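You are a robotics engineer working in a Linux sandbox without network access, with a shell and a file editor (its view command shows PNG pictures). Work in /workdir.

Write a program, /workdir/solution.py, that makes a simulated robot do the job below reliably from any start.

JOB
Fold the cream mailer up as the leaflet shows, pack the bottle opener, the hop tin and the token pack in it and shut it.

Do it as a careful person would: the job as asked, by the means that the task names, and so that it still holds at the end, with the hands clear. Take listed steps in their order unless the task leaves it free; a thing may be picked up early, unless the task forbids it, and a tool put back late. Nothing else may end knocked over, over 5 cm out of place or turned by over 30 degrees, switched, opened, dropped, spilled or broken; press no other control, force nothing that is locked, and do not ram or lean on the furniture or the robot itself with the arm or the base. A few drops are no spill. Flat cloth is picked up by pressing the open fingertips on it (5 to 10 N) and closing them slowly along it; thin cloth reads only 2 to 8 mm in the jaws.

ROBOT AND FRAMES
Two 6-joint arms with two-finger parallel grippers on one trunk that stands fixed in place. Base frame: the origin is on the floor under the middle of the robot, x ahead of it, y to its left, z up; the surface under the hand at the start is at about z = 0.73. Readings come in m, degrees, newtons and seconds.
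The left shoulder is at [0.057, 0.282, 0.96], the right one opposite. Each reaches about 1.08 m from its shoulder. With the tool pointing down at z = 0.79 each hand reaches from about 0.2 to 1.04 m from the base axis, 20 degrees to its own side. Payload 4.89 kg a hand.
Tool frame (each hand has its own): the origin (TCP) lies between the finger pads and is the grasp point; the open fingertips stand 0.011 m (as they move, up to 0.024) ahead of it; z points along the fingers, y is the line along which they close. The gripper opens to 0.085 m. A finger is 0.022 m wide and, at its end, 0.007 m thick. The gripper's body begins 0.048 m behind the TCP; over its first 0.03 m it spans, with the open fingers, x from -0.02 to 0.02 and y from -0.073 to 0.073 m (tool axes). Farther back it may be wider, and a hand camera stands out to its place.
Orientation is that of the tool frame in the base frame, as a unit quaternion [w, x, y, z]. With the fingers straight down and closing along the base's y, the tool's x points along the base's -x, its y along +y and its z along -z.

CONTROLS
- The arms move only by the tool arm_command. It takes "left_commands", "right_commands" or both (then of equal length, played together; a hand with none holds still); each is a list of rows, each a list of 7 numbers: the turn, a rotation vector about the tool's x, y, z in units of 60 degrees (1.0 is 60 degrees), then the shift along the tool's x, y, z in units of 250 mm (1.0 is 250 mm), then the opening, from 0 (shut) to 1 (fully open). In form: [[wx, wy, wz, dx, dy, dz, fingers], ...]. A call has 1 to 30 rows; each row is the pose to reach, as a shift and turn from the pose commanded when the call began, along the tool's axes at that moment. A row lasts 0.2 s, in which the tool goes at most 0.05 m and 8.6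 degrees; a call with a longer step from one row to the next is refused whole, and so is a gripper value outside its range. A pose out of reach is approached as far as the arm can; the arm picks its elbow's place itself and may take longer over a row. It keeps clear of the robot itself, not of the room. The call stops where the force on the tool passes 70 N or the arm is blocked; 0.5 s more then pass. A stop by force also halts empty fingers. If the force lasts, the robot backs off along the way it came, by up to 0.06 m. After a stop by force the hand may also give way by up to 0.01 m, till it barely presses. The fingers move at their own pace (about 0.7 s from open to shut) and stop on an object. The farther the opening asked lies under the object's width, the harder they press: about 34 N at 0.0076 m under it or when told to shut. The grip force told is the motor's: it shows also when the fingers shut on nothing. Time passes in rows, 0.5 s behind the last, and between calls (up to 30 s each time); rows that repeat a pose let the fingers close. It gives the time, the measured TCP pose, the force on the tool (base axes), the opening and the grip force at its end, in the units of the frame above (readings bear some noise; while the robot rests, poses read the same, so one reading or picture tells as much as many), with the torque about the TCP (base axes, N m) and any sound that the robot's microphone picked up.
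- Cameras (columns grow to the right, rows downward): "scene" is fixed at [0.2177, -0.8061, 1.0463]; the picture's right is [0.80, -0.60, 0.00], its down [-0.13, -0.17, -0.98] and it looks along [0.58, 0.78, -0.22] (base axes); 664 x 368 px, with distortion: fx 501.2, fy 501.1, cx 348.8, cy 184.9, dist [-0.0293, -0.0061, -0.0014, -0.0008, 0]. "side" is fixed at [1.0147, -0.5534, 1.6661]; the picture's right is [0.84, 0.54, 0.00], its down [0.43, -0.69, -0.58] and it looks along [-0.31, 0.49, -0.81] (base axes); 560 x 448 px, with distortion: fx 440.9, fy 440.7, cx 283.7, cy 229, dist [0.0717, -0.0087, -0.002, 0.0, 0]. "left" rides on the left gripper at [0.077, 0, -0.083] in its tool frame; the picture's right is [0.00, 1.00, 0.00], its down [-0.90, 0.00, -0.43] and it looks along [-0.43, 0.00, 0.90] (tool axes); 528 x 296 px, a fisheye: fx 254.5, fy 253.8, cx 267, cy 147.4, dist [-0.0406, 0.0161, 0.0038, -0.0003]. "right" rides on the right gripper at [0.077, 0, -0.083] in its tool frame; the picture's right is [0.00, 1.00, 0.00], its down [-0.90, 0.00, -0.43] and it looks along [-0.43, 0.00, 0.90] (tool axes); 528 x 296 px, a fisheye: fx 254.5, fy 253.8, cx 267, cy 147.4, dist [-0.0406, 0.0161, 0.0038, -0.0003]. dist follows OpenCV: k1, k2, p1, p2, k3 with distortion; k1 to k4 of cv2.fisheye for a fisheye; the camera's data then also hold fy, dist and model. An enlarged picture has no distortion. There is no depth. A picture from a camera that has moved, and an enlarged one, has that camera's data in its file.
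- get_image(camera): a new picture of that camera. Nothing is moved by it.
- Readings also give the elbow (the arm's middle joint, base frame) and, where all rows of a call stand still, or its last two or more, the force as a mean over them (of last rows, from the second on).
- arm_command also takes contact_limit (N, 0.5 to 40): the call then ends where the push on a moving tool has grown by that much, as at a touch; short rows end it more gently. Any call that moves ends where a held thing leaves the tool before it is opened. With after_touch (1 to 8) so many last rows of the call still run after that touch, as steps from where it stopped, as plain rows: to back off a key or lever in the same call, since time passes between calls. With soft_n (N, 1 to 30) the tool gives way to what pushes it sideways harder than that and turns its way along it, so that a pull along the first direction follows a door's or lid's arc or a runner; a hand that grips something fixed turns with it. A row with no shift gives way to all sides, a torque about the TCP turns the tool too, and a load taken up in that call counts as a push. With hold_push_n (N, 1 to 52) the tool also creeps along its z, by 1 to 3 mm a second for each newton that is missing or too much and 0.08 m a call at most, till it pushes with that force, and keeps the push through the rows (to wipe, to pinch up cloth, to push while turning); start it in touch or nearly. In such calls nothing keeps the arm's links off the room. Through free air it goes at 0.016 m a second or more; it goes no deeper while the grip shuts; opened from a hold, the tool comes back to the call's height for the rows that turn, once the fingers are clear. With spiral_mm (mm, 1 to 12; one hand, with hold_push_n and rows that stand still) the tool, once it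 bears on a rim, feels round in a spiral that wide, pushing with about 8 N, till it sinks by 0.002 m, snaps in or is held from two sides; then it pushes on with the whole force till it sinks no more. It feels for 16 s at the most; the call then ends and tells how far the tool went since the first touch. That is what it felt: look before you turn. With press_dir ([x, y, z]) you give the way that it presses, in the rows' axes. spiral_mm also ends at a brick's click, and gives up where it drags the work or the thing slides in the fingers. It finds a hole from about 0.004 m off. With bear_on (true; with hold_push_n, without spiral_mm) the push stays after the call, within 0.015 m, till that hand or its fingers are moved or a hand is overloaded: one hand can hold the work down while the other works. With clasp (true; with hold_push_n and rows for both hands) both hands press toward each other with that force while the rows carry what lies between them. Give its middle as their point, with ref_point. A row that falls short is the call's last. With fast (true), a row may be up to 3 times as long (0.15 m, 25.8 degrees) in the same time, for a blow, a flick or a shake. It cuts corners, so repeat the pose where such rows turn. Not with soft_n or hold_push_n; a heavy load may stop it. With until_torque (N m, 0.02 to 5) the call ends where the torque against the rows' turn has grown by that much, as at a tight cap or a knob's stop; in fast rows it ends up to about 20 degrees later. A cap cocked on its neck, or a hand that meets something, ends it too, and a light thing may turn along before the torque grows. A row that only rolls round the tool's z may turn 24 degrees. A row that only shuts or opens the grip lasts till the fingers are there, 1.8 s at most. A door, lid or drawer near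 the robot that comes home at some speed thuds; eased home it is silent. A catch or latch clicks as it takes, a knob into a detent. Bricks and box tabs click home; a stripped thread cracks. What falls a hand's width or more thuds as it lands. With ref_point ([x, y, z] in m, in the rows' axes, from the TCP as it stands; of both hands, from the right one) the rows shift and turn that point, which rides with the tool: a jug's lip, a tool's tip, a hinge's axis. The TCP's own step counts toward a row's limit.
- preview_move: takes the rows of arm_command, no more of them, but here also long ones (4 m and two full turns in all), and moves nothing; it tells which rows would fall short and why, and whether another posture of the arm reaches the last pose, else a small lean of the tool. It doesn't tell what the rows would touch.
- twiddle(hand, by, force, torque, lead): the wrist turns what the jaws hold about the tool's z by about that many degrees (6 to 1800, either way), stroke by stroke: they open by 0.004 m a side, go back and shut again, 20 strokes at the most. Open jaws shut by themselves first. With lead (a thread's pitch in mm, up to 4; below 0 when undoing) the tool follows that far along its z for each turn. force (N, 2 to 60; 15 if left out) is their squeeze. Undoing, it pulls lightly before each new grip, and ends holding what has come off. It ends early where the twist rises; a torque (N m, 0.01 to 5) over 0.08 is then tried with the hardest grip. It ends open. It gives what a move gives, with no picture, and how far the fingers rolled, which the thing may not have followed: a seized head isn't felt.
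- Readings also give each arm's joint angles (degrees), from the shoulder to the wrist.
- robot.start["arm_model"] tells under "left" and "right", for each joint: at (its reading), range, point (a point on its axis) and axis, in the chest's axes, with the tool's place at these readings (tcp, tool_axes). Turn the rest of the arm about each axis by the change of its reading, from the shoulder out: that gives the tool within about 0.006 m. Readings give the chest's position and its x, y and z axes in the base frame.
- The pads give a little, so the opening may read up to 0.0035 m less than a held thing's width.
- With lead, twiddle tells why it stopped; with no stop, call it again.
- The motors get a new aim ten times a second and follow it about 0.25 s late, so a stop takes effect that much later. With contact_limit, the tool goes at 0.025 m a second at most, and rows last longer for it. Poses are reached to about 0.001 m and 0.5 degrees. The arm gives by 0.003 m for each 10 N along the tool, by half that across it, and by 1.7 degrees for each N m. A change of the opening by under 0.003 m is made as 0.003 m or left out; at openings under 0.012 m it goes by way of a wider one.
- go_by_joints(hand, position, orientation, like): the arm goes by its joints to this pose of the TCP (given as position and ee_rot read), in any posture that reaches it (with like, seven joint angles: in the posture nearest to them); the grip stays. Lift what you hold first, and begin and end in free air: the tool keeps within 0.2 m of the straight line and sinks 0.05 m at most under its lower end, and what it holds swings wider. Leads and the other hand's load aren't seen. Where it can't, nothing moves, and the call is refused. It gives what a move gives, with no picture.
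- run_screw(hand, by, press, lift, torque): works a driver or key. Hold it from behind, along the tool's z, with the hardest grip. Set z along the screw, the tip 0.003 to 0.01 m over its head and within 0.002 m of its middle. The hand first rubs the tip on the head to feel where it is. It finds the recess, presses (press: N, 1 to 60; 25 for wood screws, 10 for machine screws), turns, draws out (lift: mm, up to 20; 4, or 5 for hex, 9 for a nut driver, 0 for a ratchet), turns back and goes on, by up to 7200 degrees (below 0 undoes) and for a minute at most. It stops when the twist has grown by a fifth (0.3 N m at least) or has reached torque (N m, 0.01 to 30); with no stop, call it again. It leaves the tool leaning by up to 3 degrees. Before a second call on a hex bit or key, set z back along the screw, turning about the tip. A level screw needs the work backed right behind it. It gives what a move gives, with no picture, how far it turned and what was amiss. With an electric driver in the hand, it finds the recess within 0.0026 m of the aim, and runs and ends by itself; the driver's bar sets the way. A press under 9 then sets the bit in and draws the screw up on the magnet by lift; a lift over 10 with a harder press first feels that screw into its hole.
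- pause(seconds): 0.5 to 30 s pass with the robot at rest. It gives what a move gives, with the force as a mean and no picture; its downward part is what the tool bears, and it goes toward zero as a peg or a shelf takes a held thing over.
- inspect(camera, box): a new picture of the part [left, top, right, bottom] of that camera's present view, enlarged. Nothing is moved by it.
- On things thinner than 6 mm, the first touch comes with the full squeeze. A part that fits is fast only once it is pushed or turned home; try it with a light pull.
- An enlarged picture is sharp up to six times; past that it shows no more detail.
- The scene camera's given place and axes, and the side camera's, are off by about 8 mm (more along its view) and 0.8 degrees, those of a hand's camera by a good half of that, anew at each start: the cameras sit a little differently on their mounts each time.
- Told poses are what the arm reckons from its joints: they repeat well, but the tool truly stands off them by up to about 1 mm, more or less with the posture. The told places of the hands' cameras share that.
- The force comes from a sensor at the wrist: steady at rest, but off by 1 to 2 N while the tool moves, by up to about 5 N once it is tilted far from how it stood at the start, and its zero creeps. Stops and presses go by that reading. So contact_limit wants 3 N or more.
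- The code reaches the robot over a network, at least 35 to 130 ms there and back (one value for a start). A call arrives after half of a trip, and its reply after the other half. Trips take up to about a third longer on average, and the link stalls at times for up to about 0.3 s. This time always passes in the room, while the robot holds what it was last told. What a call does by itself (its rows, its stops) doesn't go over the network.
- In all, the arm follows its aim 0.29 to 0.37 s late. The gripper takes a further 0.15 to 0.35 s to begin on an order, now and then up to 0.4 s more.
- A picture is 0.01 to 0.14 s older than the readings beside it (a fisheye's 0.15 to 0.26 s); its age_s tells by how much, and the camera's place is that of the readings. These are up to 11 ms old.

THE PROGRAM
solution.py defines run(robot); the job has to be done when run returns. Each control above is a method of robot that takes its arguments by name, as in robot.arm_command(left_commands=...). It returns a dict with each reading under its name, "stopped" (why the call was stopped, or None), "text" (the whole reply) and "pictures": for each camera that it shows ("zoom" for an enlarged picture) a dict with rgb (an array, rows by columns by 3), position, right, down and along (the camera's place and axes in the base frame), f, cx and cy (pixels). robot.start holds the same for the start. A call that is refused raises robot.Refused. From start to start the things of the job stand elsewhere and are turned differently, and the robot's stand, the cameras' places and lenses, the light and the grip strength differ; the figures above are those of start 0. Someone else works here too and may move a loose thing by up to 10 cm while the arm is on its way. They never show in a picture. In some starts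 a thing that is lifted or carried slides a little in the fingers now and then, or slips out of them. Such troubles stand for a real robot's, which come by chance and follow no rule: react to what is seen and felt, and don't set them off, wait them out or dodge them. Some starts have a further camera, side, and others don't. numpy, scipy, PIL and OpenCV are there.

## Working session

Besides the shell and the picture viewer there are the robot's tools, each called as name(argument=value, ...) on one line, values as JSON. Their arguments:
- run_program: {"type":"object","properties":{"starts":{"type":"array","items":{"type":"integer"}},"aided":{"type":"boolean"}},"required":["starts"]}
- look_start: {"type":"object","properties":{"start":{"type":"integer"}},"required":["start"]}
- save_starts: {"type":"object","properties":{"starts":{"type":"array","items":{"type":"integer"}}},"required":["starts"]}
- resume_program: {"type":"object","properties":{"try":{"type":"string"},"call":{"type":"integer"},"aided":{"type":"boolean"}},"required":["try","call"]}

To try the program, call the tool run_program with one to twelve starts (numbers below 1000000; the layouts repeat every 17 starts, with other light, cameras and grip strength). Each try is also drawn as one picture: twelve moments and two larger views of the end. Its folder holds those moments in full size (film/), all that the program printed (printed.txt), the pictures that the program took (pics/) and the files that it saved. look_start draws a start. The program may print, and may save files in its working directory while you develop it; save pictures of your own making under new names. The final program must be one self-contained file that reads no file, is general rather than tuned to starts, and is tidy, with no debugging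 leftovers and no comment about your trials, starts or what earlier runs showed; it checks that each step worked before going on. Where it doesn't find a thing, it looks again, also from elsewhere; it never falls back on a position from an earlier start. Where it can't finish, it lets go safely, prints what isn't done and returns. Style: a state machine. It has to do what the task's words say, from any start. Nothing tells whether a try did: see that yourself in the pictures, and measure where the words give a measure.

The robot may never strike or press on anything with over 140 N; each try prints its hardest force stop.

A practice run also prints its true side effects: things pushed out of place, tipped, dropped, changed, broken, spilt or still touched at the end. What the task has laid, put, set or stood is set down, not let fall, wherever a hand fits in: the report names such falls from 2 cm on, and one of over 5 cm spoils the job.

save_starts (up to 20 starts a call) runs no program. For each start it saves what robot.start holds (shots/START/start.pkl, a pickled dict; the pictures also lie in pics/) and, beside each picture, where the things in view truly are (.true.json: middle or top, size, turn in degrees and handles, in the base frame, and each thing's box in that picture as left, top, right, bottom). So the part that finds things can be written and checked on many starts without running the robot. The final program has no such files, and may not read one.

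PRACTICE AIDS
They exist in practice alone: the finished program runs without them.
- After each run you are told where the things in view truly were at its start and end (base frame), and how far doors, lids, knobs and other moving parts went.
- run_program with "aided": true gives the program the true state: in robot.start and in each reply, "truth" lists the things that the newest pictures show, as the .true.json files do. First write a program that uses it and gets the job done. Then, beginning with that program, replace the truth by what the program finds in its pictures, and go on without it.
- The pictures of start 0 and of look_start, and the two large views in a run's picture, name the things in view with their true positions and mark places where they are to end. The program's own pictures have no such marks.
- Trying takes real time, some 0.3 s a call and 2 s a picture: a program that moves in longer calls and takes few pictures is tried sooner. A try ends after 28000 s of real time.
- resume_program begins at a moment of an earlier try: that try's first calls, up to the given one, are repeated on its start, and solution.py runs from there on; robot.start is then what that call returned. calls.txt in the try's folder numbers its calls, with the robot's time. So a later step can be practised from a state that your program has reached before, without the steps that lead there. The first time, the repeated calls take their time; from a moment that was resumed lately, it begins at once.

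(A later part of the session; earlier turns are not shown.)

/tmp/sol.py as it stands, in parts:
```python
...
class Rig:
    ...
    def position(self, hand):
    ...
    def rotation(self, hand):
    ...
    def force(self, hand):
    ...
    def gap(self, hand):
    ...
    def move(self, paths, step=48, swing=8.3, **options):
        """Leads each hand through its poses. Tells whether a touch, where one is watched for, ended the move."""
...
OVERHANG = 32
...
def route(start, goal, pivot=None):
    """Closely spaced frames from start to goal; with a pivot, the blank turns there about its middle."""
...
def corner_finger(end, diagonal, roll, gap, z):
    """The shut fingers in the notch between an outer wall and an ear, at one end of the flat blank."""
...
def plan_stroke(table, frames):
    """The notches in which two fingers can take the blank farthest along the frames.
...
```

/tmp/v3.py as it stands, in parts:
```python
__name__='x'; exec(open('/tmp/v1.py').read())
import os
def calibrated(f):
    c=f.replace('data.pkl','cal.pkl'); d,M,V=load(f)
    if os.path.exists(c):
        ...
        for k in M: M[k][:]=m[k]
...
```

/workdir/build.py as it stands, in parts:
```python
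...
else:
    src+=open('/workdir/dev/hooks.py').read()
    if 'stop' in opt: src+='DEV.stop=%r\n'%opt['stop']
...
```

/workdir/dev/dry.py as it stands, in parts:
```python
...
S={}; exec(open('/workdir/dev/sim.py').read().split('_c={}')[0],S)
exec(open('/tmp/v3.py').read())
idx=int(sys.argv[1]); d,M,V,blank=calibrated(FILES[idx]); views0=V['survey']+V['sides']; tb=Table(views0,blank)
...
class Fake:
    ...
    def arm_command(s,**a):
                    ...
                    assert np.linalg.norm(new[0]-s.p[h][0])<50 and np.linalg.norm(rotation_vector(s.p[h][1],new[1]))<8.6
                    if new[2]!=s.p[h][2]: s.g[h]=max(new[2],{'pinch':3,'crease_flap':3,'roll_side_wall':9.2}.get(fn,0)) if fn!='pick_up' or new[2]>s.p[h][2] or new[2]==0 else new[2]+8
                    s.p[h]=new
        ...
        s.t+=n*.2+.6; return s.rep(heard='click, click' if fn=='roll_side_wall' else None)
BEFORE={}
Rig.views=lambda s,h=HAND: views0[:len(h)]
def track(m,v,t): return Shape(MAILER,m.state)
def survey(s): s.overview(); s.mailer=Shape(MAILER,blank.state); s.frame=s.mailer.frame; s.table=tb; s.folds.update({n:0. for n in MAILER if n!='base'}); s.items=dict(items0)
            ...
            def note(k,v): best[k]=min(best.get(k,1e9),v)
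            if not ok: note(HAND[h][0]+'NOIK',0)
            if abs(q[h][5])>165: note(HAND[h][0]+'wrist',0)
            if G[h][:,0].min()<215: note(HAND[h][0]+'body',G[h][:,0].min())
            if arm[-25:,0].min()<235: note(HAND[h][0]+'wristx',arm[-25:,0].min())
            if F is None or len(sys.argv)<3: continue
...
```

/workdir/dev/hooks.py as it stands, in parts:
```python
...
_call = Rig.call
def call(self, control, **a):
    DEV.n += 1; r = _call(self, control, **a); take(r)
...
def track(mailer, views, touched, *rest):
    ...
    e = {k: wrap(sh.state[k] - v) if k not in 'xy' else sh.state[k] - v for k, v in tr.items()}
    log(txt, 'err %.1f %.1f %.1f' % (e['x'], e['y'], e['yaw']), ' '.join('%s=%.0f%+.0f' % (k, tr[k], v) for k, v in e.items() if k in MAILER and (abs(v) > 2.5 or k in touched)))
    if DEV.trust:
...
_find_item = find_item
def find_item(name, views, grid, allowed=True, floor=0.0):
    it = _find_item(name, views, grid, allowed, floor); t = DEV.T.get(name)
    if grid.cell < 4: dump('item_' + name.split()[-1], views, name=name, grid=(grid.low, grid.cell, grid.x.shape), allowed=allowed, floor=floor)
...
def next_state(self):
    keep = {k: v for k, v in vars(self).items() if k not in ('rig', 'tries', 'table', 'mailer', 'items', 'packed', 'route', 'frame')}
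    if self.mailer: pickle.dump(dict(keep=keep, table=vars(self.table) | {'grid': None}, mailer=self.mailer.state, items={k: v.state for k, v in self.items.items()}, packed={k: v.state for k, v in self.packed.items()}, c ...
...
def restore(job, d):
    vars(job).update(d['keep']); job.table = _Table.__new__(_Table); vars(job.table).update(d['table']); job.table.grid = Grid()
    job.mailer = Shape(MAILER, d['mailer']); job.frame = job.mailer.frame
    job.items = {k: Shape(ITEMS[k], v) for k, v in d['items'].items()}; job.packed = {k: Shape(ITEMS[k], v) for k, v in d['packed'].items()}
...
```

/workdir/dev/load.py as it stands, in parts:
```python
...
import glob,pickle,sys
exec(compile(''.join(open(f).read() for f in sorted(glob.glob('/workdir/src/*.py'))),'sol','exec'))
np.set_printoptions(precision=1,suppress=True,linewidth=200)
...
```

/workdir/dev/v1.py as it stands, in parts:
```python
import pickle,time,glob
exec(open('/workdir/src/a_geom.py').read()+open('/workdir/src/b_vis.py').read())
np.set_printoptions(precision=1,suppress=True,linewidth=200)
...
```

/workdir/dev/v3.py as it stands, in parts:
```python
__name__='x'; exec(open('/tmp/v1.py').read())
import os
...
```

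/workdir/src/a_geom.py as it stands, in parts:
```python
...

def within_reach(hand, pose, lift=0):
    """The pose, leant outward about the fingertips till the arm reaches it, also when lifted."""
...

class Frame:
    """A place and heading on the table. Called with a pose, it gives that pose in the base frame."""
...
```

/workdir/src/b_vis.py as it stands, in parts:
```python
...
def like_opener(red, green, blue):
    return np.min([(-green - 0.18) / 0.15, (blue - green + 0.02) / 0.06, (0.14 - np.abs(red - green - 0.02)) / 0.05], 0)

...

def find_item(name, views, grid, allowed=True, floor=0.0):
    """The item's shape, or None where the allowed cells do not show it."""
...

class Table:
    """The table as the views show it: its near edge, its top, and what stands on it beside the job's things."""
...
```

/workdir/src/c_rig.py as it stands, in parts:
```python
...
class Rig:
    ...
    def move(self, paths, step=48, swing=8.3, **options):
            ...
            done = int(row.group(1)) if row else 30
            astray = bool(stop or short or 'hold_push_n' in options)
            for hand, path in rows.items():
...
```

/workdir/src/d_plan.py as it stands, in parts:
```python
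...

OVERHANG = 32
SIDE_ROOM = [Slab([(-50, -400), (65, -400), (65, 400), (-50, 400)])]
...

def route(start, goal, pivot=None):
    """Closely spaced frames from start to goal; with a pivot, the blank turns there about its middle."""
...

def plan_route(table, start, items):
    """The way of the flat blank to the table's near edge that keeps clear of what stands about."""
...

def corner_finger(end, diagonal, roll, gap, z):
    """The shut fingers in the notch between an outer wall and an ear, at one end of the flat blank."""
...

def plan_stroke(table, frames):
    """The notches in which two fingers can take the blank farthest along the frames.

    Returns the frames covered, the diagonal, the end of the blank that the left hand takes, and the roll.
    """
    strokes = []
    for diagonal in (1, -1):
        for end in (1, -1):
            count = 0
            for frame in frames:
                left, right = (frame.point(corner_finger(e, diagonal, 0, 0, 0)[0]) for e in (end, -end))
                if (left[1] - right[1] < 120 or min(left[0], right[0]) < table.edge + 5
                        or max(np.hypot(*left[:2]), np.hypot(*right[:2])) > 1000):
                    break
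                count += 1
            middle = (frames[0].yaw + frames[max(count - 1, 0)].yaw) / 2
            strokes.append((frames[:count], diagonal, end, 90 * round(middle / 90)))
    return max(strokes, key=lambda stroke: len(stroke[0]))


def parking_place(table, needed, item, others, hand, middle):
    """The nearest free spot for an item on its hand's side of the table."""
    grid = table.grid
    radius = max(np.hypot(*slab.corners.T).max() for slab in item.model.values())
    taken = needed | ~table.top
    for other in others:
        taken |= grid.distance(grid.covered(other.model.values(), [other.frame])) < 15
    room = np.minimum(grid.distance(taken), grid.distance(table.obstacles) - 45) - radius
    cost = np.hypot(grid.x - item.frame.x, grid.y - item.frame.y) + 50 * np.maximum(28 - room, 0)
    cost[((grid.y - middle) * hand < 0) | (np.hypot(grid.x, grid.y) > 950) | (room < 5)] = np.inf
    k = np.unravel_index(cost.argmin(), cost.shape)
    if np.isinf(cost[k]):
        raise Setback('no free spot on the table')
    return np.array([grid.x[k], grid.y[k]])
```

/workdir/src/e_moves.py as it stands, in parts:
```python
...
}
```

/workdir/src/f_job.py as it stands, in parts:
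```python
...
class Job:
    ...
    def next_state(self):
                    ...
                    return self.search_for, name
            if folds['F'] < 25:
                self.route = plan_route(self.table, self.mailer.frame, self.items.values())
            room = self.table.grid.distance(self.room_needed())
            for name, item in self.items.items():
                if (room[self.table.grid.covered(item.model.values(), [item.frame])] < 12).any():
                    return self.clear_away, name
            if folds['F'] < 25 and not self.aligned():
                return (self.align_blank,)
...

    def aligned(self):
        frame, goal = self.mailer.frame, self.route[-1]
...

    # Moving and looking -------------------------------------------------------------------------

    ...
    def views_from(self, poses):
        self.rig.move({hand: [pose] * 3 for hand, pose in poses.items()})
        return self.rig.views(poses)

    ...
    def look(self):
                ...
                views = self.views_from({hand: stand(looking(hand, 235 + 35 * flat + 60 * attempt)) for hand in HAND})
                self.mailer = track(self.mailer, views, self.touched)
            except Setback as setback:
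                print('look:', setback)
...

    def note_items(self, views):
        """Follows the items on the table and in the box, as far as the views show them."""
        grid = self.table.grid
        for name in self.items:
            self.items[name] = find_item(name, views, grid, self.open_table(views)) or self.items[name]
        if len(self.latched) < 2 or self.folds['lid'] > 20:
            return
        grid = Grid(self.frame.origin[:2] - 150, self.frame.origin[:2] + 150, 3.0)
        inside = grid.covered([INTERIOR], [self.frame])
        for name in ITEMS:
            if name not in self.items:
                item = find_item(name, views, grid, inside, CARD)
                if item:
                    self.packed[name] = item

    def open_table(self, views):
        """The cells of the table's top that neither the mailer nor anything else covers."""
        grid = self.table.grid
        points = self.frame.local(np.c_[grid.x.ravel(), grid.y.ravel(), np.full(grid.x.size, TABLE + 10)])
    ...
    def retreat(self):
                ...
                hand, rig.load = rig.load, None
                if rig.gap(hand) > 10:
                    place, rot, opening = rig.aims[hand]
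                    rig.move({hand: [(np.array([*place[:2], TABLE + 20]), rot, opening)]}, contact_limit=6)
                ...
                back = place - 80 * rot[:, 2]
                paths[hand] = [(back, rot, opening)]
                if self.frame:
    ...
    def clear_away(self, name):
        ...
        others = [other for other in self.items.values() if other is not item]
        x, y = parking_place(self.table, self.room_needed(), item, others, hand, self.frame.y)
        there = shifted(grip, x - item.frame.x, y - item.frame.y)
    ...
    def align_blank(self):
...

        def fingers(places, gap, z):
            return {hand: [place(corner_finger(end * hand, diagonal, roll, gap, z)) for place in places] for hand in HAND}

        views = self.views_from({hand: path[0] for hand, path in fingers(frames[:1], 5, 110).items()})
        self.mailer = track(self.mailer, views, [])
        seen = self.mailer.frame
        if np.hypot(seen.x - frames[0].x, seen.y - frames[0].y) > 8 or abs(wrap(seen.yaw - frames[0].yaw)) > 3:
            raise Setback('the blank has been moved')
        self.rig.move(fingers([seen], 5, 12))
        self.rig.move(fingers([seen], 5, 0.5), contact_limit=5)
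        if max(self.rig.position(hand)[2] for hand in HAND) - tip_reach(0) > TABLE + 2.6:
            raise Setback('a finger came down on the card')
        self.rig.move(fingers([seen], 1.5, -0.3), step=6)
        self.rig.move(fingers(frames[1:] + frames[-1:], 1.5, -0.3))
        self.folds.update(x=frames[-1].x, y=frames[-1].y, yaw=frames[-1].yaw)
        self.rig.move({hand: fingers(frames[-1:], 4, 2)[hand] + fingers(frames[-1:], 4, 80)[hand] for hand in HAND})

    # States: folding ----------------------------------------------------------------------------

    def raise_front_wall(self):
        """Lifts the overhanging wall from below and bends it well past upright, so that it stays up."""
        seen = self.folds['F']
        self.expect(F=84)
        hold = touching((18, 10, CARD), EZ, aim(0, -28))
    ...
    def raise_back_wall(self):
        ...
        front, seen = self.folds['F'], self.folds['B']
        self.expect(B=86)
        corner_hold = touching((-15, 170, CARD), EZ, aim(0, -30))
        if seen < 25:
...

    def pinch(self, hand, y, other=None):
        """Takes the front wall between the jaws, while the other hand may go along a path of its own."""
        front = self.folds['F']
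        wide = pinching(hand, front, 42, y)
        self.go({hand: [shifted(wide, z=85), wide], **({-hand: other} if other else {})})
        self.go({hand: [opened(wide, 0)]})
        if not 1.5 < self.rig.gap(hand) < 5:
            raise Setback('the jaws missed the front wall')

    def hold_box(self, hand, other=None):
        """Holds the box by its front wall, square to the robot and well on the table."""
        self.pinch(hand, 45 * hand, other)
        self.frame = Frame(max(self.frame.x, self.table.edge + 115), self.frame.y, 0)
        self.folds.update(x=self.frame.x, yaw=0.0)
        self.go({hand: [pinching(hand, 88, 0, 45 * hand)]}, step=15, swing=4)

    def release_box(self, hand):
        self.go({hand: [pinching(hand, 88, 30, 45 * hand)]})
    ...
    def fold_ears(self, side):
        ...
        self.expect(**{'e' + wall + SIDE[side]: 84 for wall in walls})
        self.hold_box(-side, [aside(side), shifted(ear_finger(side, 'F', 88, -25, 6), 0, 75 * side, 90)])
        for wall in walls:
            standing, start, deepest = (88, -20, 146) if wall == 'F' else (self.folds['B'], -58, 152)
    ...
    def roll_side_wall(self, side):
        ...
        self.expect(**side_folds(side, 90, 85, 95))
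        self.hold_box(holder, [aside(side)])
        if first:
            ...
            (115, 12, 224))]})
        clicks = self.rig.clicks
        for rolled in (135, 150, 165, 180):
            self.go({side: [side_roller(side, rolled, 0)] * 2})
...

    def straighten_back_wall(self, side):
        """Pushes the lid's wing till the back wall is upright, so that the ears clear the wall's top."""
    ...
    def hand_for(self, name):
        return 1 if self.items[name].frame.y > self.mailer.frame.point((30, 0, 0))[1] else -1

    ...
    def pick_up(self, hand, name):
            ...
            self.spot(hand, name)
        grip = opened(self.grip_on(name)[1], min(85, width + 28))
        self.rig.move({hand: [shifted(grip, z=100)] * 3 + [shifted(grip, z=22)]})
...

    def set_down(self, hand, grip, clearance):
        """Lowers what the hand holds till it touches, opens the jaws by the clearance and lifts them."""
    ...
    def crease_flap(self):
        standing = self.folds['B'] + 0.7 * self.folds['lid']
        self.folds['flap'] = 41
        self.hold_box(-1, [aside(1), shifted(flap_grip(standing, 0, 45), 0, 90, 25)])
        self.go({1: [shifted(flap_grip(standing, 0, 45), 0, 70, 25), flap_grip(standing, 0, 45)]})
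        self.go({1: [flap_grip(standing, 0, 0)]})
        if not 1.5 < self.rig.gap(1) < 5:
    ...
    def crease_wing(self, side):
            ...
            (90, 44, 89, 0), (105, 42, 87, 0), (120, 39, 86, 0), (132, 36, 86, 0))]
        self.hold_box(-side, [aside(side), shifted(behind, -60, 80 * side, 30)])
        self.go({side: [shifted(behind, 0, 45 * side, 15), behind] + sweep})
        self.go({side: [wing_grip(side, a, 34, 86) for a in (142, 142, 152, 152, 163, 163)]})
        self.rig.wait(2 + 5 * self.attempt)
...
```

View /workdir/m.png

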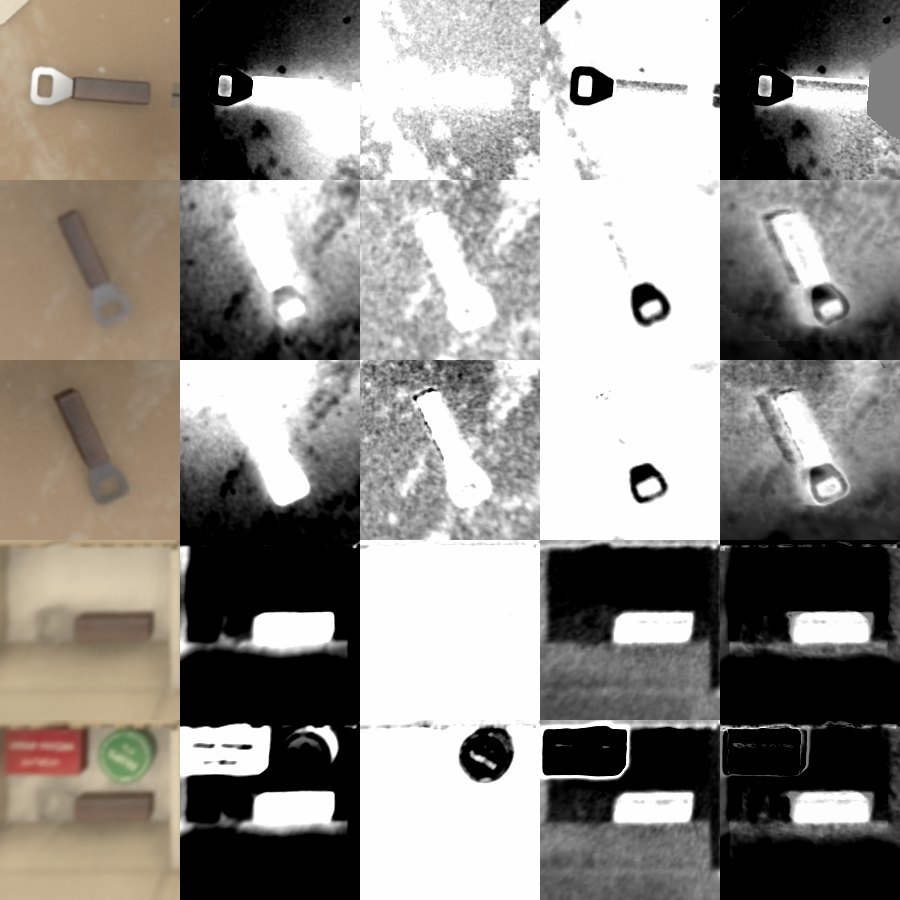

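```bash
cd /workdir && cat > dev/ed.py <<'E'
def sub(f,a,b,n=1):
    s=open(f).read(); assert s.count(a)>=1,(f,a)
    if n==1: assert s.count(a)==1,(f,a,s.count(a))
    open(f,'w').write(s.replace(a,b))
def block(f,start,end,new):
    s=open(f).read(); a=s.index(start); b=s.index(end,a+1) if end else len(s); open(f,'w').write(s[:a]+new+s[b:])
A,B,C,D,E,F=['/workdir/src/'+x for x in ('a_geom.py','b_vis.py','c_rig.py','d_plan.py','e_moves.py','f_job.py')]
E
python3 - <<'E'
exec(open('/workdir/dev/ed.py').read())
sub(B,'(blue - green + 0.02) / 0.06','(blue - green) / 0.045 - 1')
block(B,'def find_item(','class Table:','''def find_item(name, views, grid, allowed=True, floor=0.0, heading=None):
    """The item's shape, or None where the allowed cells do not show it. A heading tells its likely way round."""
    model = ITEMS[name]
    body = {key: slab for key, slab in model.items() if key != 'head'}
    evidence = grid.evidence(views, floor + 16, LOOKS_LIKE[name])
    keys = ('x', 'y') if name == 'hop tin' else ('x', 'y', 'yaw')

    def head_shows(shape):
        return shape.support(views, ['head']) + 0.4 * (heading is not None and abs(wrap(shape.frame.yaw - heading)) < 90)

    for _ in range(3):
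        score, state = grid.match(evidence, body, range(0, SYMMETRY[name], 10), allowed)
        if score < 0.28:
            return None
        shapes = [Shape(model, dict(state, z=floor))]
        if 'head' in model:
            x, y, _ = shapes[0].frame.point((-43, 0, 0))
            shapes.append(Shape(model, dict(x=x, y=y, z=floor, yaw=state['yaw'] + 180)))
        for shape in shapes:
            shape.state = shape.search(views, 9, 8 * ('yaw' in keys), 3)[0]
            shape.fit(views, keys, (4, 3, 2))
        shape = max(shapes, key=head_shows)
        shape.score = score, [round(shape.support(views, list(body)), 2)] + [round(head_shows(s), 2) for s in shapes if 'head' in model]  # dev
        if shape.support(views, list(body)) > 0.42:
            return shape
        allowed = allowed & (np.hypot(grid.x - state['x'], grid.y - state['y']) > 70)
    return None


''')
E
cat > /tmp/a.py <<'E'
exec(open('/workdir/dev/load.py').read())
for s in (170,172,174,179,180,183,185,186):
    out=[]; tb=load_state(sorted(glob.glob(f'/workdir/runs/029_start{s}/s*.pkl'))[0])[1]
    for f in sorted(glob.glob(f'/workdir/runs/029_start{s}/v*.pkl'))[:12:3]+glob.glob(f'/workdir/runs/029_start{s}/v*opener.pkl')[:4]:
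        d,V=load_views(f); T=d['T'].get('bottle opener')
        if 'opener' in f:
            g=Grid(d['grid'][0],d['grid'][0]+np.array(d['grid'][2])*d['grid'][1]-.01,d['grid'][1]); it=find_item('bottle opener',V,g,d['allowed'],d['floor'])
        elif 'item' in f or T['centre'][2]>.7405: continue
        else: it=find_item('bottle opener',V,tb.grid,tb.top)
        out.append('-' if it is None else '%s%.0f/%.0f:%.2f%s'%('*'*('item' in f),np.hypot(it.frame.x-T['centre'][0]*1000,it.frame.y-T['centre'][1]*1000),wrap(it.frame.yaw-T['yaw']),it.score[0],it.score[1]))
    print(s,' '.join(out))
E
python3 /tmp/a.py
```

```text
170 1/1:0.70[0.66, 0.05, 0.56] *1/0:0.44[0.61, 0.0, 0.66] 1/1:0.73[0.62, 0.27, 0.54] *1/-0:0.44[0.61, 0.0, 0.66] *1/0:0.44[0.61, 0.0, 0.66]
172 1/-0:0.71[0.66, 0.1, 0.6] 2/0:0.79[0.63, 0.54, 0.21] 2/0:0.80[0.63, 0.04, 0.55] *2/0:0.52[0.61, 0.02, 0.52]
174 5/1:0.70[0.66, 0.61, 0.23] 3/1:0.75[0.65, 0.56, 0.04] 3/1:0.74[0.64, 0.57, 0.09]
179 3/-1:0.74[0.71, 0.03, 0.68] 4/-1:0.70[0.64, 0.04, 0.66] 4/-2:0.76[0.71, 0.13, 0.56] *2/-1:0.69[0.59, 0.65, 0.0] *2/-0:0.68[0.6, 0.65, 0.0]
180 3/0:0.66[0.7, 0.35, 0.59] 5/-0:0.68[0.67, 0.41, 0.58]
183 2/-0:0.66[0.66, 0.5, 0.18] 2/0:0.68[0.66, 0.52, 0.2] 2/0:0.69[0.67, 0.58, 0.19] 2/0:0.66[0.64, 0.59, 0.2]
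185 1/0:0.68[0.75, 0.1, 0.63] 2/0:0.69[0.72, 0.09, 0.56] 59/-168:0.42[0.48, 0.23, 0.0]
186 4/1:0.70[0.66, 0.2, 0.57] 6/0:0.73[0.68, 0.55, 0.09] *1/-0:0.75[0.57, 0.01, 0.33] 9/-1:0.70[0.63, 0.57, 0.08] *1/0:0.66[0.56, 0.28, 0.02] *2/1:0.86[0.56, 0.28, 0.4] *0/1:0.63[0.6, 0.31, 0.32] *1/1:0.66[0.6, 0.3, 0.33]
```

```bash
cd /workdir && python3 - <<'E'
exec(open('/workdir/dev/ed.py').read())
block(D,'OVERHANG = 32','def route(','''OVERHANG = 38
ITEM_MARGIN = 12
SIDE_ROOM = [Slab([(-50, -400), (65, -400), (65, 400), (-50, 400)])]
LID_ROOM = [Slab([(170, -280), (330, -280), (330, 0), (170, 0)])]


def work_place(table, frame):
    """Where the box is folded up: square to the robot, wholly on the table and clear of the trunk."""
    return Frame(max(frame.x, table.edge + 115, 515), frame.y, 0)


''')
block(D,'def plan_route(','def corner_finger(','''def room_to_fold(table, frames):
    """The cells that the card and the hands sweep from the flat blank's route on."""
    grid, goal = table.grid, frames[-1]
    return (grid.covered(MAILER.values(), frames) | grid.covered(LID_ROOM, [goal])
            | grid.covered(SIDE_ROOM, [work_place(table, goal)]))


def plan_route(table, start, items, ys):
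    """The way of the flat blank to the table's near edge, at one of the ys, that keeps clear of what stands about."""
    grid = table.grid
    near_obstacles = grid.distance(table.obstacles) < 25
    near_items = [grid.distance(grid.covered(item.model.values(), [item.frame])) < ITEM_MARGIN for item in items]
    plans = []
    for y in ys:
        goal = Frame(table.edge + 124.5 - OVERHANG, y, 0)
        pivots = [np.array([table.edge + inset, y]) for inset in (200, 225)]
        for pivot in [None] * int(abs(wrap(start.yaw)) < 25) + pivots:
            frames = route(start, goal, pivot)
            swept = room_to_fold(table, frames[1:])
            cost = (10 * (swept & near_obstacles).sum() + 25 * sum((swept & cells).any() for cells in near_items)
                    + abs(y) * 0.3 + 1.5 * len(frames) + 60 * (pivot is not None))
            plans.append((cost, frames))
    return min(plans, key=lambda plan: plan[0])[1]


''')
block(D,'def plan_stroke(',None,'''def plan_stroke(table, frames):
    """The notches in which two fingers can take the blank farthest along the frames.

    Returns the frames covered, the diagonal, the end of the blank that the left hand takes, and the roll.
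    """
    strokes = []
    for diagonal in (1, -1):
        for end in (1, -1):
            count, stretch = 0, 0
            for frame in frames:
                poses = {hand: frame(corner_finger(end * hand, diagonal, 0, 0, 0)) for hand in HAND}
                spare = min(spare_reach(hand, pose) for hand, pose in poses.items())
                left, right = poses[1][0], poses[-1][0]
                if left[1] - right[1] < 120 or min(left[0], right[0]) < table.edge + 5 or spare < -70:
                    break
                count, stretch = count + 1, max(stretch, -spare)
            middle = (frames[0].yaw + frames[max(count - 1, 0)].yaw) / 2
            strokes.append((count - stretch / 10 * (count > 1), frames[:count], diagonal, end, 90 * round(middle / 90)))
    return max(strokes, key=lambda stroke: (len(stroke[1]) > 1, stroke[0]))[1:]


def parking_place(table, needed, item, others, hand, middle):
    """The nearest free spot for an item on its hand's side of the table."""
    grid = table.grid
    radius = max(np.hypot(*slab.corners.T).max() for slab in item.model.values())
    taken = needed | ~table.top
    for other in others:
        taken |= grid.distance(grid.covered(other.model.values(), [other.frame])) < 15
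    room = np.minimum(grid.distance(taken), grid.distance(table.obstacles) - 45) - radius
    cost = np.hypot(grid.x - item.frame.x, grid.y - item.frame.y) + 50 * np.maximum(35 - room, 0)
    reach = np.hypot(grid.x - arm_foot(hand)[0], grid.y - arm_foot(hand)[1])
    cost[((grid.y - middle) * hand < 0) | (reach > 830) | (room < 5)] = np.inf
    k = np.unravel_index(cost.argmin(), cost.shape)
    if np.isinf(cost[k]):
        raise Setback('no free spot on the table')
    return np.array([grid.x[k], grid.y[k]])
''')
sub(F,'''            if folds['F'] < 25:
                self.route = plan_route(self.table, self.mailer.frame, self.items.values())
            room = self.table.grid.distance(self.room_needed())
            for name, item in self.items.items():
                if (room[self.table.grid.covered(item.model.values(), [item.frame])] < 12).any():
                    return self.clear_away, name
''','''            if folds['F'] < 25:
                self.choose_route()
            for name in self.items:
                if self.in_the_way(name):
                    return self.clear_away, name
''')
block(F,'    def aligned(self):','    # Moving and looking','''    def choose_route(self):
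        """Plans the blank's way from where it lies, to the goal that was chosen first."""
        table, start = self.table, self.mailer.frame
        ys = [self.route[-1].y] if self.route else np.arange(table.right + 360, table.left - 360, 15)
        self.route = plan_route(table, start, self.items.values(), ys)

    def aligned(self):
        frame, goal = self.mailer.frame, self.route[-1]
        return -8 < frame.x - goal.x < 13 and abs(frame.y - goal.y) < 15 and abs(wrap(frame.yaw)) < 4

    def open_ears(self, side):
        return [wall for wall in 'FB' if self.folds['e' + wall + SIDE[side]] < STANDING]

    def room_needed(self):
        """The cells of the table that the card and the hands will still sweep."""
        if self.folds['B'] < STANDING:
            return room_to_fold(self.table, self.route if self.folds['F'] < 25 else [self.mailer.frame])
        return self.table.grid.covered(SIDE_ROOM * (len(self.latched) < 2), [work_place(self.table, self.frame)])

    def in_the_way(self, name):
        """Whether an item hinders the folding, or lies too far off to be taken from straight above."""
        grid, item = self.table.grid, self.items[name]
        distance = grid.distance(self.room_needed())[grid.covered(item.model.values(), [item.frame])]
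        return (distance.min(initial=np.inf) < ITEM_MARGIN - 5
                or spare_reach(self.hand_for(name), shifted(self.grip_on(name)[1], z=30)) < 20)

''')
sub(F,'''        self.rig.move({hand: [pose] * 3 for hand, pose in poses.items()})
''','''        self.rig.move({hand: [within_reach(hand, pose)] * 3 for hand, pose in poses.items()})
''')
sub(F,'''                self.mailer = track(self.mailer, views, self.touched)
''','''                standing = [wall for wall in 'FB' if self.folds[wall] > 25 and self.folds['lid'] < 20]
                self.mailer = track(self.mailer, views, list(dict.fromkeys(standing + self.touched)))
''')
block(F,'    def note_items(self, views):','    def open_table(','''    def note_items(self, views):
        """Follows the items on the table and in the box, as far as the views show them."""
        grid, open_table = self.table.grid, self.open_table(views)
        for name, known in self.items.items():
            item = find_item(name, views, grid, open_table & (np.hypot(grid.x - known.frame.x, grid.y - known.frame.y) < 150))
            if item and np.linalg.norm(item.frame.origin - known.frame.origin) > 20:
                self.items[name] = item
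        if len(self.latched) < 2 or self.folds['lid'] > 20:
            return
        grid = Grid(self.frame.origin[:2] - 150, self.frame.origin[:2] + 150, 3.0)
        inside = grid.covered([INTERIOR], [self.frame])
        for name in ITEMS:
            if name not in self.items:
                item = find_item(name, views, grid, inside, CARD, PACKING[name].heading)
                if item:
                    self.packed[name] = item

''')
sub(F,'''                if rig.gap(hand) > 10:
''','''                if rig.gap(hand) > rig.aims[hand][2] + 3:
''')
sub(F,"paths[hand] = [(back, rot, opening)]","paths[hand] = [within_reach(hand, (back, rot, opening))]")
block(F,'        def fingers(places, gap, z):','    # States: folding','''        def fingers(places, gap, z):
            return {hand: [within_reach(hand, shifted(place(corner_finger(end * hand, diagonal, roll, gap, z)), z=table[hand]))
                           for place in places] for hand in HAND}

        table = dict.fromkeys(HAND, 0)
        views = self.views_from({hand: path[0] for hand, path in fingers(frames[:1], 5, 110).items()})
        self.mailer = track(self.mailer, views, [])
        seen = self.mailer.frame
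        if np.hypot(seen.x - frames[0].x, seen.y - frames[0].y) > 8 or abs(wrap(seen.yaw - frames[0].yaw)) > 3:
            raise Setback('the blank has been moved')
        self.rig.move(fingers([seen], 5, 12))
        self.rig.move(fingers([seen], 5, 3), contact_limit=8)
        self.rig.move(fingers([seen] * 2, 5, -1))
        table = {hand: self.rig.tip_height(hand) for hand in HAND}
        log('   table', table)  # dev
        if max(table.values()) > 2.4:
            raise Setback('a finger came down on the card')
        self.rig.move(fingers([seen], 5, 1.2))
        self.rig.move(fingers([seen] + frames[1:] + frames[-1:], 1.5, 1.2), step=20)
        self.folds.update(x=frames[-1].x, y=frames[-1].y, yaw=frames[-1].yaw)
        self.rig.move({hand: fingers(frames[-1:], 4, 3)[hand] + fingers(frames[-1:], 4, 80)[hand] for hand in HAND})

''')
sub(C,'''    def call(self, control''','''    def tip_height(self, hand):
        """How high the lowest corner of the fingertips stands over the table."""
        pose = self.position(hand), self.rotation(hand), self.gap(hand)
        return pose[0][2] + pose[1][2, 2] * tip_reach(pose[2]) - tip_dip(pose) - TABLE

    def call(self, control''')
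sub(F,"        self.expect(B=86)\n","        self.expect(B=90, eBL=-24, eBR=-24)\n")
block(F,'    def pinch(self, hand, y','    def release_box(','''    def pinch(self, hand, y, other=None):
        """Takes the front wall between the jaws, while the other hand may go along a path of its own."""
        front = self.folds['F']
        wide = pinching(hand, front, 42, y)
        self.go({hand: [shifted(wide, z=85), wide], **({-hand: other} if other else {})})
        self.go({hand: [opened(wide, 0)]})
        if not 1.5 < self.rig.gap(hand) < 5:
            raise Setback('the jaws missed the front wall')

    def hold_box(self, hand):
        """Holds the box by its front wall at its work place, with the other hand waiting beside it."""
        self.pinch(hand, 45 * hand, [aside(-hand)])
        self.frame = work_place(self.table, self.frame)
        self.folds.update(x=self.frame.x, yaw=0.0)
        self.go({hand: [pinching(hand, 88, 0, 45 * hand)]}, step=15, swing=4)

''')
sub(F,'''        self.hold_box(-side, [aside(side), shifted(ear_finger(side, 'F', 88, -25, 6), 0, 75 * side, 90)])
''','''        self.hold_box(-side)
        self.go({side: [shifted(ear_finger(side, 'F', 88, 0, 6), 0, 75 * side, 90)]})
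''')
sub(F,"self.hold_box(holder, [aside(side)])","self.hold_box(holder)")
sub(F,'''        self.hold_box(-1, [aside(1), shifted(flap_grip(standing, 0, 45), 0, 90, 25)])
        self.go({1: [shifted(flap_grip(standing, 0, 45), 0, 70, 25), flap_grip(standing, 0, 45)]})
''','''        self.hold_box(-1)
        wide = flap_grip(standing, 0, 45)
        self.go({1: [shifted(wide, 0, 90, 25), shifted(wide, 0, 70, 25), wide]})
''')
sub(F,"standing = self.folds['B'] + 0.7 * self.folds['lid']","standing = self.folds['B']")
sub(F,'''        self.hold_box(-side, [aside(side), shifted(behind, -60, 80 * side, 30)])
        self.go({side: [shifted(behind, 0, 45 * side, 15), behind] + sweep})
''','''        self.hold_box(-side)
        self.go({side: [shifted(behind, -60, 80 * side, 30), shifted(behind, 0, 45 * side, 15), behind] + sweep})
''')
block(F,'        clicks = self.rig.clicks\n','    def straighten_back_wall(','''        grip = self.squeeze_side(side)
        self.go({side: [shifted(grip, z=-5)] * 2})
        self.go({side: [shifted(opened(grip, 30), z=-5)]})
        top = touching((-10, 97 * side, 67), EZ, aim())
        self.go({side: [shifted(opened(grip, 30), z=70)] + [shifted(top, z=25)] * 5 + [shifted(top, z=2)]})
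        for depth in (7, 10):
            self.go({side: [shifted(top, z=-depth)] * 3}, step=4)
            if self.rig.clicks >= 2:
                break
        else:
            raise Setback('the tabs did not click home')
        self.latched.add(side)
        self.rig.clicks, self.touched = 0, []
        self.folds.update(side_folds(side, 90, 85, 95), **{'e' + wall + SIDE[side]: 90 for wall in 'FB'})
        self.go({side: [shifted(top, z=40), aside(side)]})
        self.release_box(holder)

    def squeeze_side(self, side):
        """Shuts the jaws in stages till the inner wall lies flat on the ears; returns that grip."""
        grip = opened(side_roller(side, 180, 0), 0)
        for _ in range(3):
            for rolled in (135, 150, 165, 180):
                self.go({side: [side_roller(side, rolled, 0)] * 2})
                if np.linalg.norm(self.rig.force(side)) > 30:
                    raise Setback('the inner wall jams')
            self.go({side: [grip]})
            if self.rig.gap(side) < 11.5:
                return grip
            self.go({side: [opened(grip, 36)]})
        raise Setback('the inner wall does not lie flat')

''')
sub(F,"self.items[name].frame.y > self.mailer.frame.point((30, 0, 0))[1]","self.items[name].frame.y > (self.route[-1] if self.folds['F'] < 25 else self.frame).y")
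sub(F,"parking_place(self.table, self.room_needed(), item, others, hand, self.frame.y)","parking_place(self.table, self.room_needed(), item, others, hand, self.route[-1].y)")
block(F,'        grip = opened(self.grip_on(name)[1], min(85, width + 28))','    def set_down(','''        grip = within_reach(hand, opened(self.grip_on(name)[1], min(85, width + 28)), 30)
        self.rig.move({hand: [within_reach(hand, shifted(grip, z=100))] * 3 + [shifted(grip, z=22)]})
        if self.rig.move({hand: [grip]}, contact_limit=6):
            raise Setback('a finger came down on something')
        grip = opened(grip, width - 8)
        self.rig.move({hand: [grip]})
        if abs(self.rig.gap(hand) - width) > 4.5:
            raise Setback('the jaws missed it')
        self.rig.load = hand
        return grip

''')
sub('/workdir/dev/hooks.py','def find_item(name, views, grid, allowed=True, floor=0.0):\n    it = _find_item(name, views, grid, allowed, floor)','def find_item(name, views, grid, allowed=True, floor=0.0, heading=None):\n    it = _find_item(name, views, grid, allowed, floor, heading)')
sub('/workdir/dev/hooks.py',"'hold_push_n'" if 0 else "if k in MAILER and (abs(v) > 2.5 or k in touched)","if k in MAILER and (abs(v) > 5 or k in touched)")
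sub('/workdir/dev/hooks.py',"'job'" if 0 else "keep = {k: v for k, v in vars(self).items() if k not in ('rig', 'tries', 'table', 'mailer', 'items', 'packed', 'route', 'frame')}","keep = {k: v for k, v in vars(self).items() if k not in ('rig', 'tries', 'table', 'mailer', 'items', 'packed', 'route', 'frame')}; keep['goal'] = self.route and (self.route[-1].x, self.route[-1].y, 0)")
sub('/workdir/dev/hooks.py',"    job.mailer = Shape(MAILER, d['mailer'])","    job.route = d['keep'].get('goal') and [Frame(*d['keep']['goal'])]\n    job.mailer = Shape(MAILER, d['mailer'])")
sub('/workdir/dev/dry.py',"/tmp/v3.py","/workdir/dev/v3.py"); sub('/workdir/dev/v3.py',"/tmp/v1.py","/workdir/dev/v1.py")
sub('/workdir/dev/dry.py',"'roll_side_wall':9.2","'roll_side_wall':9.2,'squeeze_side':9.2"); sub('/workdir/dev/dry.py',"BEFORE={}\n","BEFORE={}; log=lambda *a: None\n")
sub('/workdir/dev/dry.py',"def track(m,v,t)","Rig.tip_height=lambda s,h: 0\ndef track(m,v,t)")
E
for i in 0 1 2 3 4 5 6 7; do python3 dev/dry.py $i 2>&1 | sed -e 's/; [0-9]* raise_front_wall.*; \([0-9]* None\)/ ... \1/' | cut -c1-330 | tail -12 & done; wait
```

```text
0 survey (); 6 clear_away ('hop tin',); 20 align_blank (); align_blank []: the fingers cannot get at the blank
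23 align_blank (); align_blank []: the fingers cannot get at the blank
25 align_blank (); align_blank []: the fingers cannot get at the blank
27 align_blank (); align_blank []: the fingers cannot get at the blank
30 align_blank (); align_blank []: the fingers cannot get at the blank
32 align_blank (); align_blank []: the fingers cannot get at the blank
35 align_blank (); align_blank []: the fingers cannot get at the blank
37 align_blank (); Not done: folding the mailer, packing the bottle opener, packing the token pack, packing the hop tin, shutting the lid
raise_front_wall 1184 rbody=163 rwristx=115
raise_front_wall 1185 rbody=182 rwristx=132
raise_front_wall 1188 rwristx=127 rbody=193
look 1042 rbody=204 rwristx=140 lwristx=218
pinch 1229 lwristx=222
raise_back_wall 1201 lwristx=191
raise_back_wall 1203 lwristx=201
look 1042 rwristx=199 lwristx=218
pinch 1229 lwristx=222 rwristx=204
fold_ears 1250 rwristx=218
fold_ears 1258 rwristx=187
fold_ears 1258 lwristx=220
look 1042 rbody=204 rwristx=151 lwristx=208
pinch 1229 lwristx=213
raise_back_wall 1201 lwristx=182
raise_back_wall 1203 lwristx=192
raise_back_wall 1204 lwristx=227
raise_back_wall 1205 lwristx=234
look 1042 rwristx=203 lwristx=208
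pinch 1229 lwristx=212 rwristx=207
fold_ears 1250 rwristx=218
fold_ears 1258 rwristx=193
fold_ears 1250 lwristx=225
fold_ears 1258 lwristx=208
0 survey (); 6 align_blank (); 21 align_blank () ... 440 None (); The mailer is folded, packed and shut.
0 survey (); 6 clear_away ('token pack',); 20 align_blank (); 36 align_blank () ... 454 None (); The mailer is folded, packed and shut.
raise_front_wall 1182 rwristx=158 rbody=203
raise_front_wall 1184 rbody=208 rwristx=162
raise_front_wall 1185 rwristx=179
raise_front_wall 1188 rwristx=177
look 1042 rwristx=189
raise_back_wall 1201 lwristx=226
fold_ears 1250 rwristx=217
fold_ears 1258 rwristx=188
fold_ears 1250 lwristx=233
fold_ears 1258 lwristx=212
0 survey (); 6 clear_away ('token pack',); 21 align_blank (); 37 align_blank () ... 454 None (); The mailer is folded, packed and shut.
raise_front_wall 1182 rwristx=136 rbody=203
raise_front_wall 1184 rbody=208 rwristx=141
raise_front_wall 1185 rwristx=160
raise_front_wall 1188 rwristx=156
look 1042 rwristx=172
fold_ears 1250 rwristx=226
fold_ears 1258 rwristx=192
0 survey (); 6 clear_away ('bottle opener',); 21 clear_away ('token pack',); 36 align_blank (); 52 align_blank () ... 469 None (); The mailer is folded, packed and shut.
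raise_front_wall 1182 rwristx=153 rbody=203
raise_front_wall 1184 rbody=208 rwristx=158
raise_front_wall 1185 rwristx=175
raise_front_wall 1188 rwristx=173
look 1042 rwristx=186
raise_back_wall 1201 lwristx=229
fold_ears 1250 rwristx=218
fold_ears 1258 rwristx=187
fold_ears 1250 lwristx=234
fold_ears 1258 lwristx=217
0 survey (); 6 clear_away ('bottle opener',); 21 clear_away ('token pack',); 36 align_blank (); 52 align_blank () ... 469 None (); The mailer is folded, packed and shut.
raise_back_wall 1199 rNOIK=0
raise_back_wall 1202 rNOIK=0
raise_back_wall 1203 rNOIK=0
raise_back_wall 1208 rNOIK=0
shut_lid 1458 rNOIK=0
shut_lid 1459 rNOIK=0
```

```bash
cd /workdir && python3 - <<'E'
exec(open('/workdir/dev/ed.py').read())
block(A,'def within_reach(','class Frame:','''def leant(hand, pose, lean):
    """The pose tipped outward, away from the arm's foot, with the fingertips as high as before."""
    tip = pose[0] + pose[1][:, 2] * tip_reach(pose[2])
    axis = np.cross(tip - arm_foot(hand), EZ)
    tipped = swung(pose, axis / np.linalg.norm(axis), lean, tip)
    return shifted(tipped, z=tip_dip(tipped) - tip_dip(pose))


def lean_needed(hand, pose, lift=0):
    """The least lean with which the arm reaches the pose, also when it is lifted."""
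    return next((lean for lean in range(0, 40, 2) if spare_reach(hand, shifted(leant(hand, pose, lean), z=lift)) > 18), 40)


def within_reach(hand, pose, lift=0):
    return leant(hand, pose, lean_needed(hand, pose, lift))


''')
sub(D,'spare < -70','spare < -115')
block(F,'        def fingers(places, gap, z):','        self.mailer = track(self.mailer, views, [])','''        def upright(hand, place, gap, z):
            return place(corner_finger(end * hand, diagonal, roll, gap, z))

        def fingers(places, gap, z):
            return {hand: [leant(hand, upright(hand, place, gap, z + table[hand]), leans[hand]) for place in places]
                    for hand in HAND}

        leans = {hand: max(lean_needed(hand, upright(hand, place, 5, 0), 60) for place in frames) for hand in HAND}
        table = dict.fromkeys(HAND, 0)
        views = self.views_from({hand: upright(hand, frames[0], 5, 110) for hand in HAND})
''')
sub(F,"fingers(frames[-1:], 4, 80)[hand]","fingers(frames[-1:], 4, 60)[hand]")
sub('/workdir/dev/dry.py',"            if not ok: note(","            if spare_reach(h,(p,R,w))<15: note(HAND[h][0]+'spare',spare_reach(h,(p,R,w)))\n            if not ok: note(")
sub('/workdir/dev/dry.py',"<215: note","<190: note"); sub('/workdir/dev/dry.py',"<235: note","<120: note")
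E
for i in 0 1 2 3 4 5 6 7; do python3 dev/dry.py $i > /tmp/dry$i.txt 2>&1 & done; wait; ls -d runs/028*; for i in 0 1 2 3 4 5 6 7; do sed -e 's/; [0-9]* raise_front_wall.*; \([0-9]* None\)/ ... \1/' /tmp/dry$i.txt | cut -c1-230 | tail -12; done
```

```text
runs/028_start0
runs/028_start10
runs/028_start12
runs/028_start2
runs/028_start3
runs/028_start4
runs/028_start8
runs/028_start9
0 survey (); 6 align_blank (); 21 align_blank () ... 440 None (); The mailer is folded, packed and shut.
0 survey (); 6 clear_away ('token pack',); 20 align_blank () ... 435 None (); The mailer is folded, packed and shut.
raise_front_wall 1192 rbody=158 rwristx=111
raise_front_wall 1194 rbody=163 rwristx=115
raise_front_wall 1195 rbody=182
0 survey (); 6 clear_away ('token pack',); 21 align_blank (); 37 align_blank () ... 454 None (); The mailer is folded, packed and shut.
0 survey (); 6 clear_away ('bottle opener',); 21 clear_away ('token pack',); 36 align_blank (); 53 align_blank () ... 469 None (); The mailer is folded, packed and shut.
raise_back_wall 1209 rspare=-4 rNOIK=0
raise_back_wall 1212 rspare=-31 rNOIK=0
raise_back_wall 1213 rspare=-31 rNOIK=0
raise_back_wall 1218 rspare=-27 rNOIK=0
raise_back_wall 1231 rspare=4
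shut_lid 1468 rspare=-71 rNOIK=0
shut_lid 1469 rspare=-52 rNOIK=0
0 survey (); 6 clear_away ('token pack',); 20 align_blank (); 36 align_blank () ... 454 None (); The mailer is folded, packed and shut.
0 survey (); 6 clear_away ('hop tin',); 20 align_blank (); 32 align_blank (); 43 align_blank (); 54 align_blank (); 65 align_blank (); 75 align_blank (); 86 align_blank (); 97 align_blank (); Not done: folding the mailer, packing 
0 survey (); 6 clear_away ('bottle opener',); 21 clear_away ('token pack',); 36 align_blank (); 52 align_blank () ... 469 None (); The mailer is folded, packed and shut.
0 survey (); 6 clear_away ('token pack',); 19 align_blank () ... 436 None (); The mailer is folded, packed and shut.
raise_front_wall 1192 rbody=158
raise_front_wall 1194 rbody=163
raise_front_wall 1195 rbody=182
```

```bash
cd /workdir && cat src/*.py | sed -n '1209p;1212p;1213p;1218p;1231p;1468,1469p'; cat > /tmp/a.py <<'E'
exec(open('/workdir/dev/load.py').read())
for x,y in ((665,10),(665,-100),(620,10),(620,-60),(600,0)):
    f=Frame(x,y,0); over=astride_lid(0,42,-10,48,75)
    print(x,y,[round(spare_reach(-1,f(p))) for p in (shifted(over,z=35),over,astride_lid(12,66,-10,48,75),astride_lid(32,82,-4,46,75))],over[0])
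d,t,m,items=load_state('/workdir/runs/029_start174/s026.pkl')
ys=np.arange(t.right+360,t.left-360,15); fr=m.frame
for k in range(4):
    r=plan_route(t,fr,items.values(),ys); ys=[r[-1].y]; s=plan_stroke(t,r); print(len(r),ys,len(s[0]),s[1:],'%.0f %.0f %.0f'%(s[0][-1].x,s[0][-1].y,s[0][-1].yaw)); fr=s[0][-1]
    if k==0: print([(int(q.x),int(q.y),int(q.yaw)) for q in r[::3]])
E
python3 /tmp/a.py
```

```text
            self.go({-1: [shifted(aside(-1), 100), shifted(low, 0, -100, 120), shifted(low, 0, -100, 5)]})
            self.go({-1: [low]}, step=25)
            self.go({1: [shifted(pinching(1, front - 5, 0, 25), z=1)], -1: [lid_lifter(11)]}, step=25, swing=5)
            self.go({-1: [lid_lifter(a) for a in (*range(15, 91, 5), 80, 70, 60, 50, 40)]})
        self.go({-1: [pushing({'B': a}, 'B', 110, -10, steep) for a in (135, 115)] + [tip_at((150, -10, 60), steep)]},
            self.go({-1: [shifted(over, z=35), over]})
            self.go({-1: [astride_lid(*stage, 75) for stage in (
665 10 [14, 25, 69, 126] [ 73.3  50.  230.4]
665 -100 [67, 79, 126, 187] [ 73.3  50.  230.4]
620 10 [49, 61, 104, 161] [ 73.3  50.  230.4]
620 -60 [85, 98, 143, 203] [ 73.3  50.  230.4]
600 0 [70, 82, 125, 182] [ 73.3  50.  230.4]
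33 [np.float64(0.0)] 15 (-1, -1, -90) 748 55 -88
[(787, 266, -117), (783, 194, -117), (779, 121, -117), (775, 48, -117), (759, 54, -99), (742, 54, -82), (726, 49, -64), (712, 40, -47), (702, 26, -29), (696, 11, -11), (675, 0, 0)]
20 [np.float64(0.0)] 20 (1, 1, 0) 636 0 0
2 [np.float64(0.0)] 2 (1, 1, 0) 636 0 0
2 [np.float64(0.0)] 2 (1, 1, 0) 636 0 0
```

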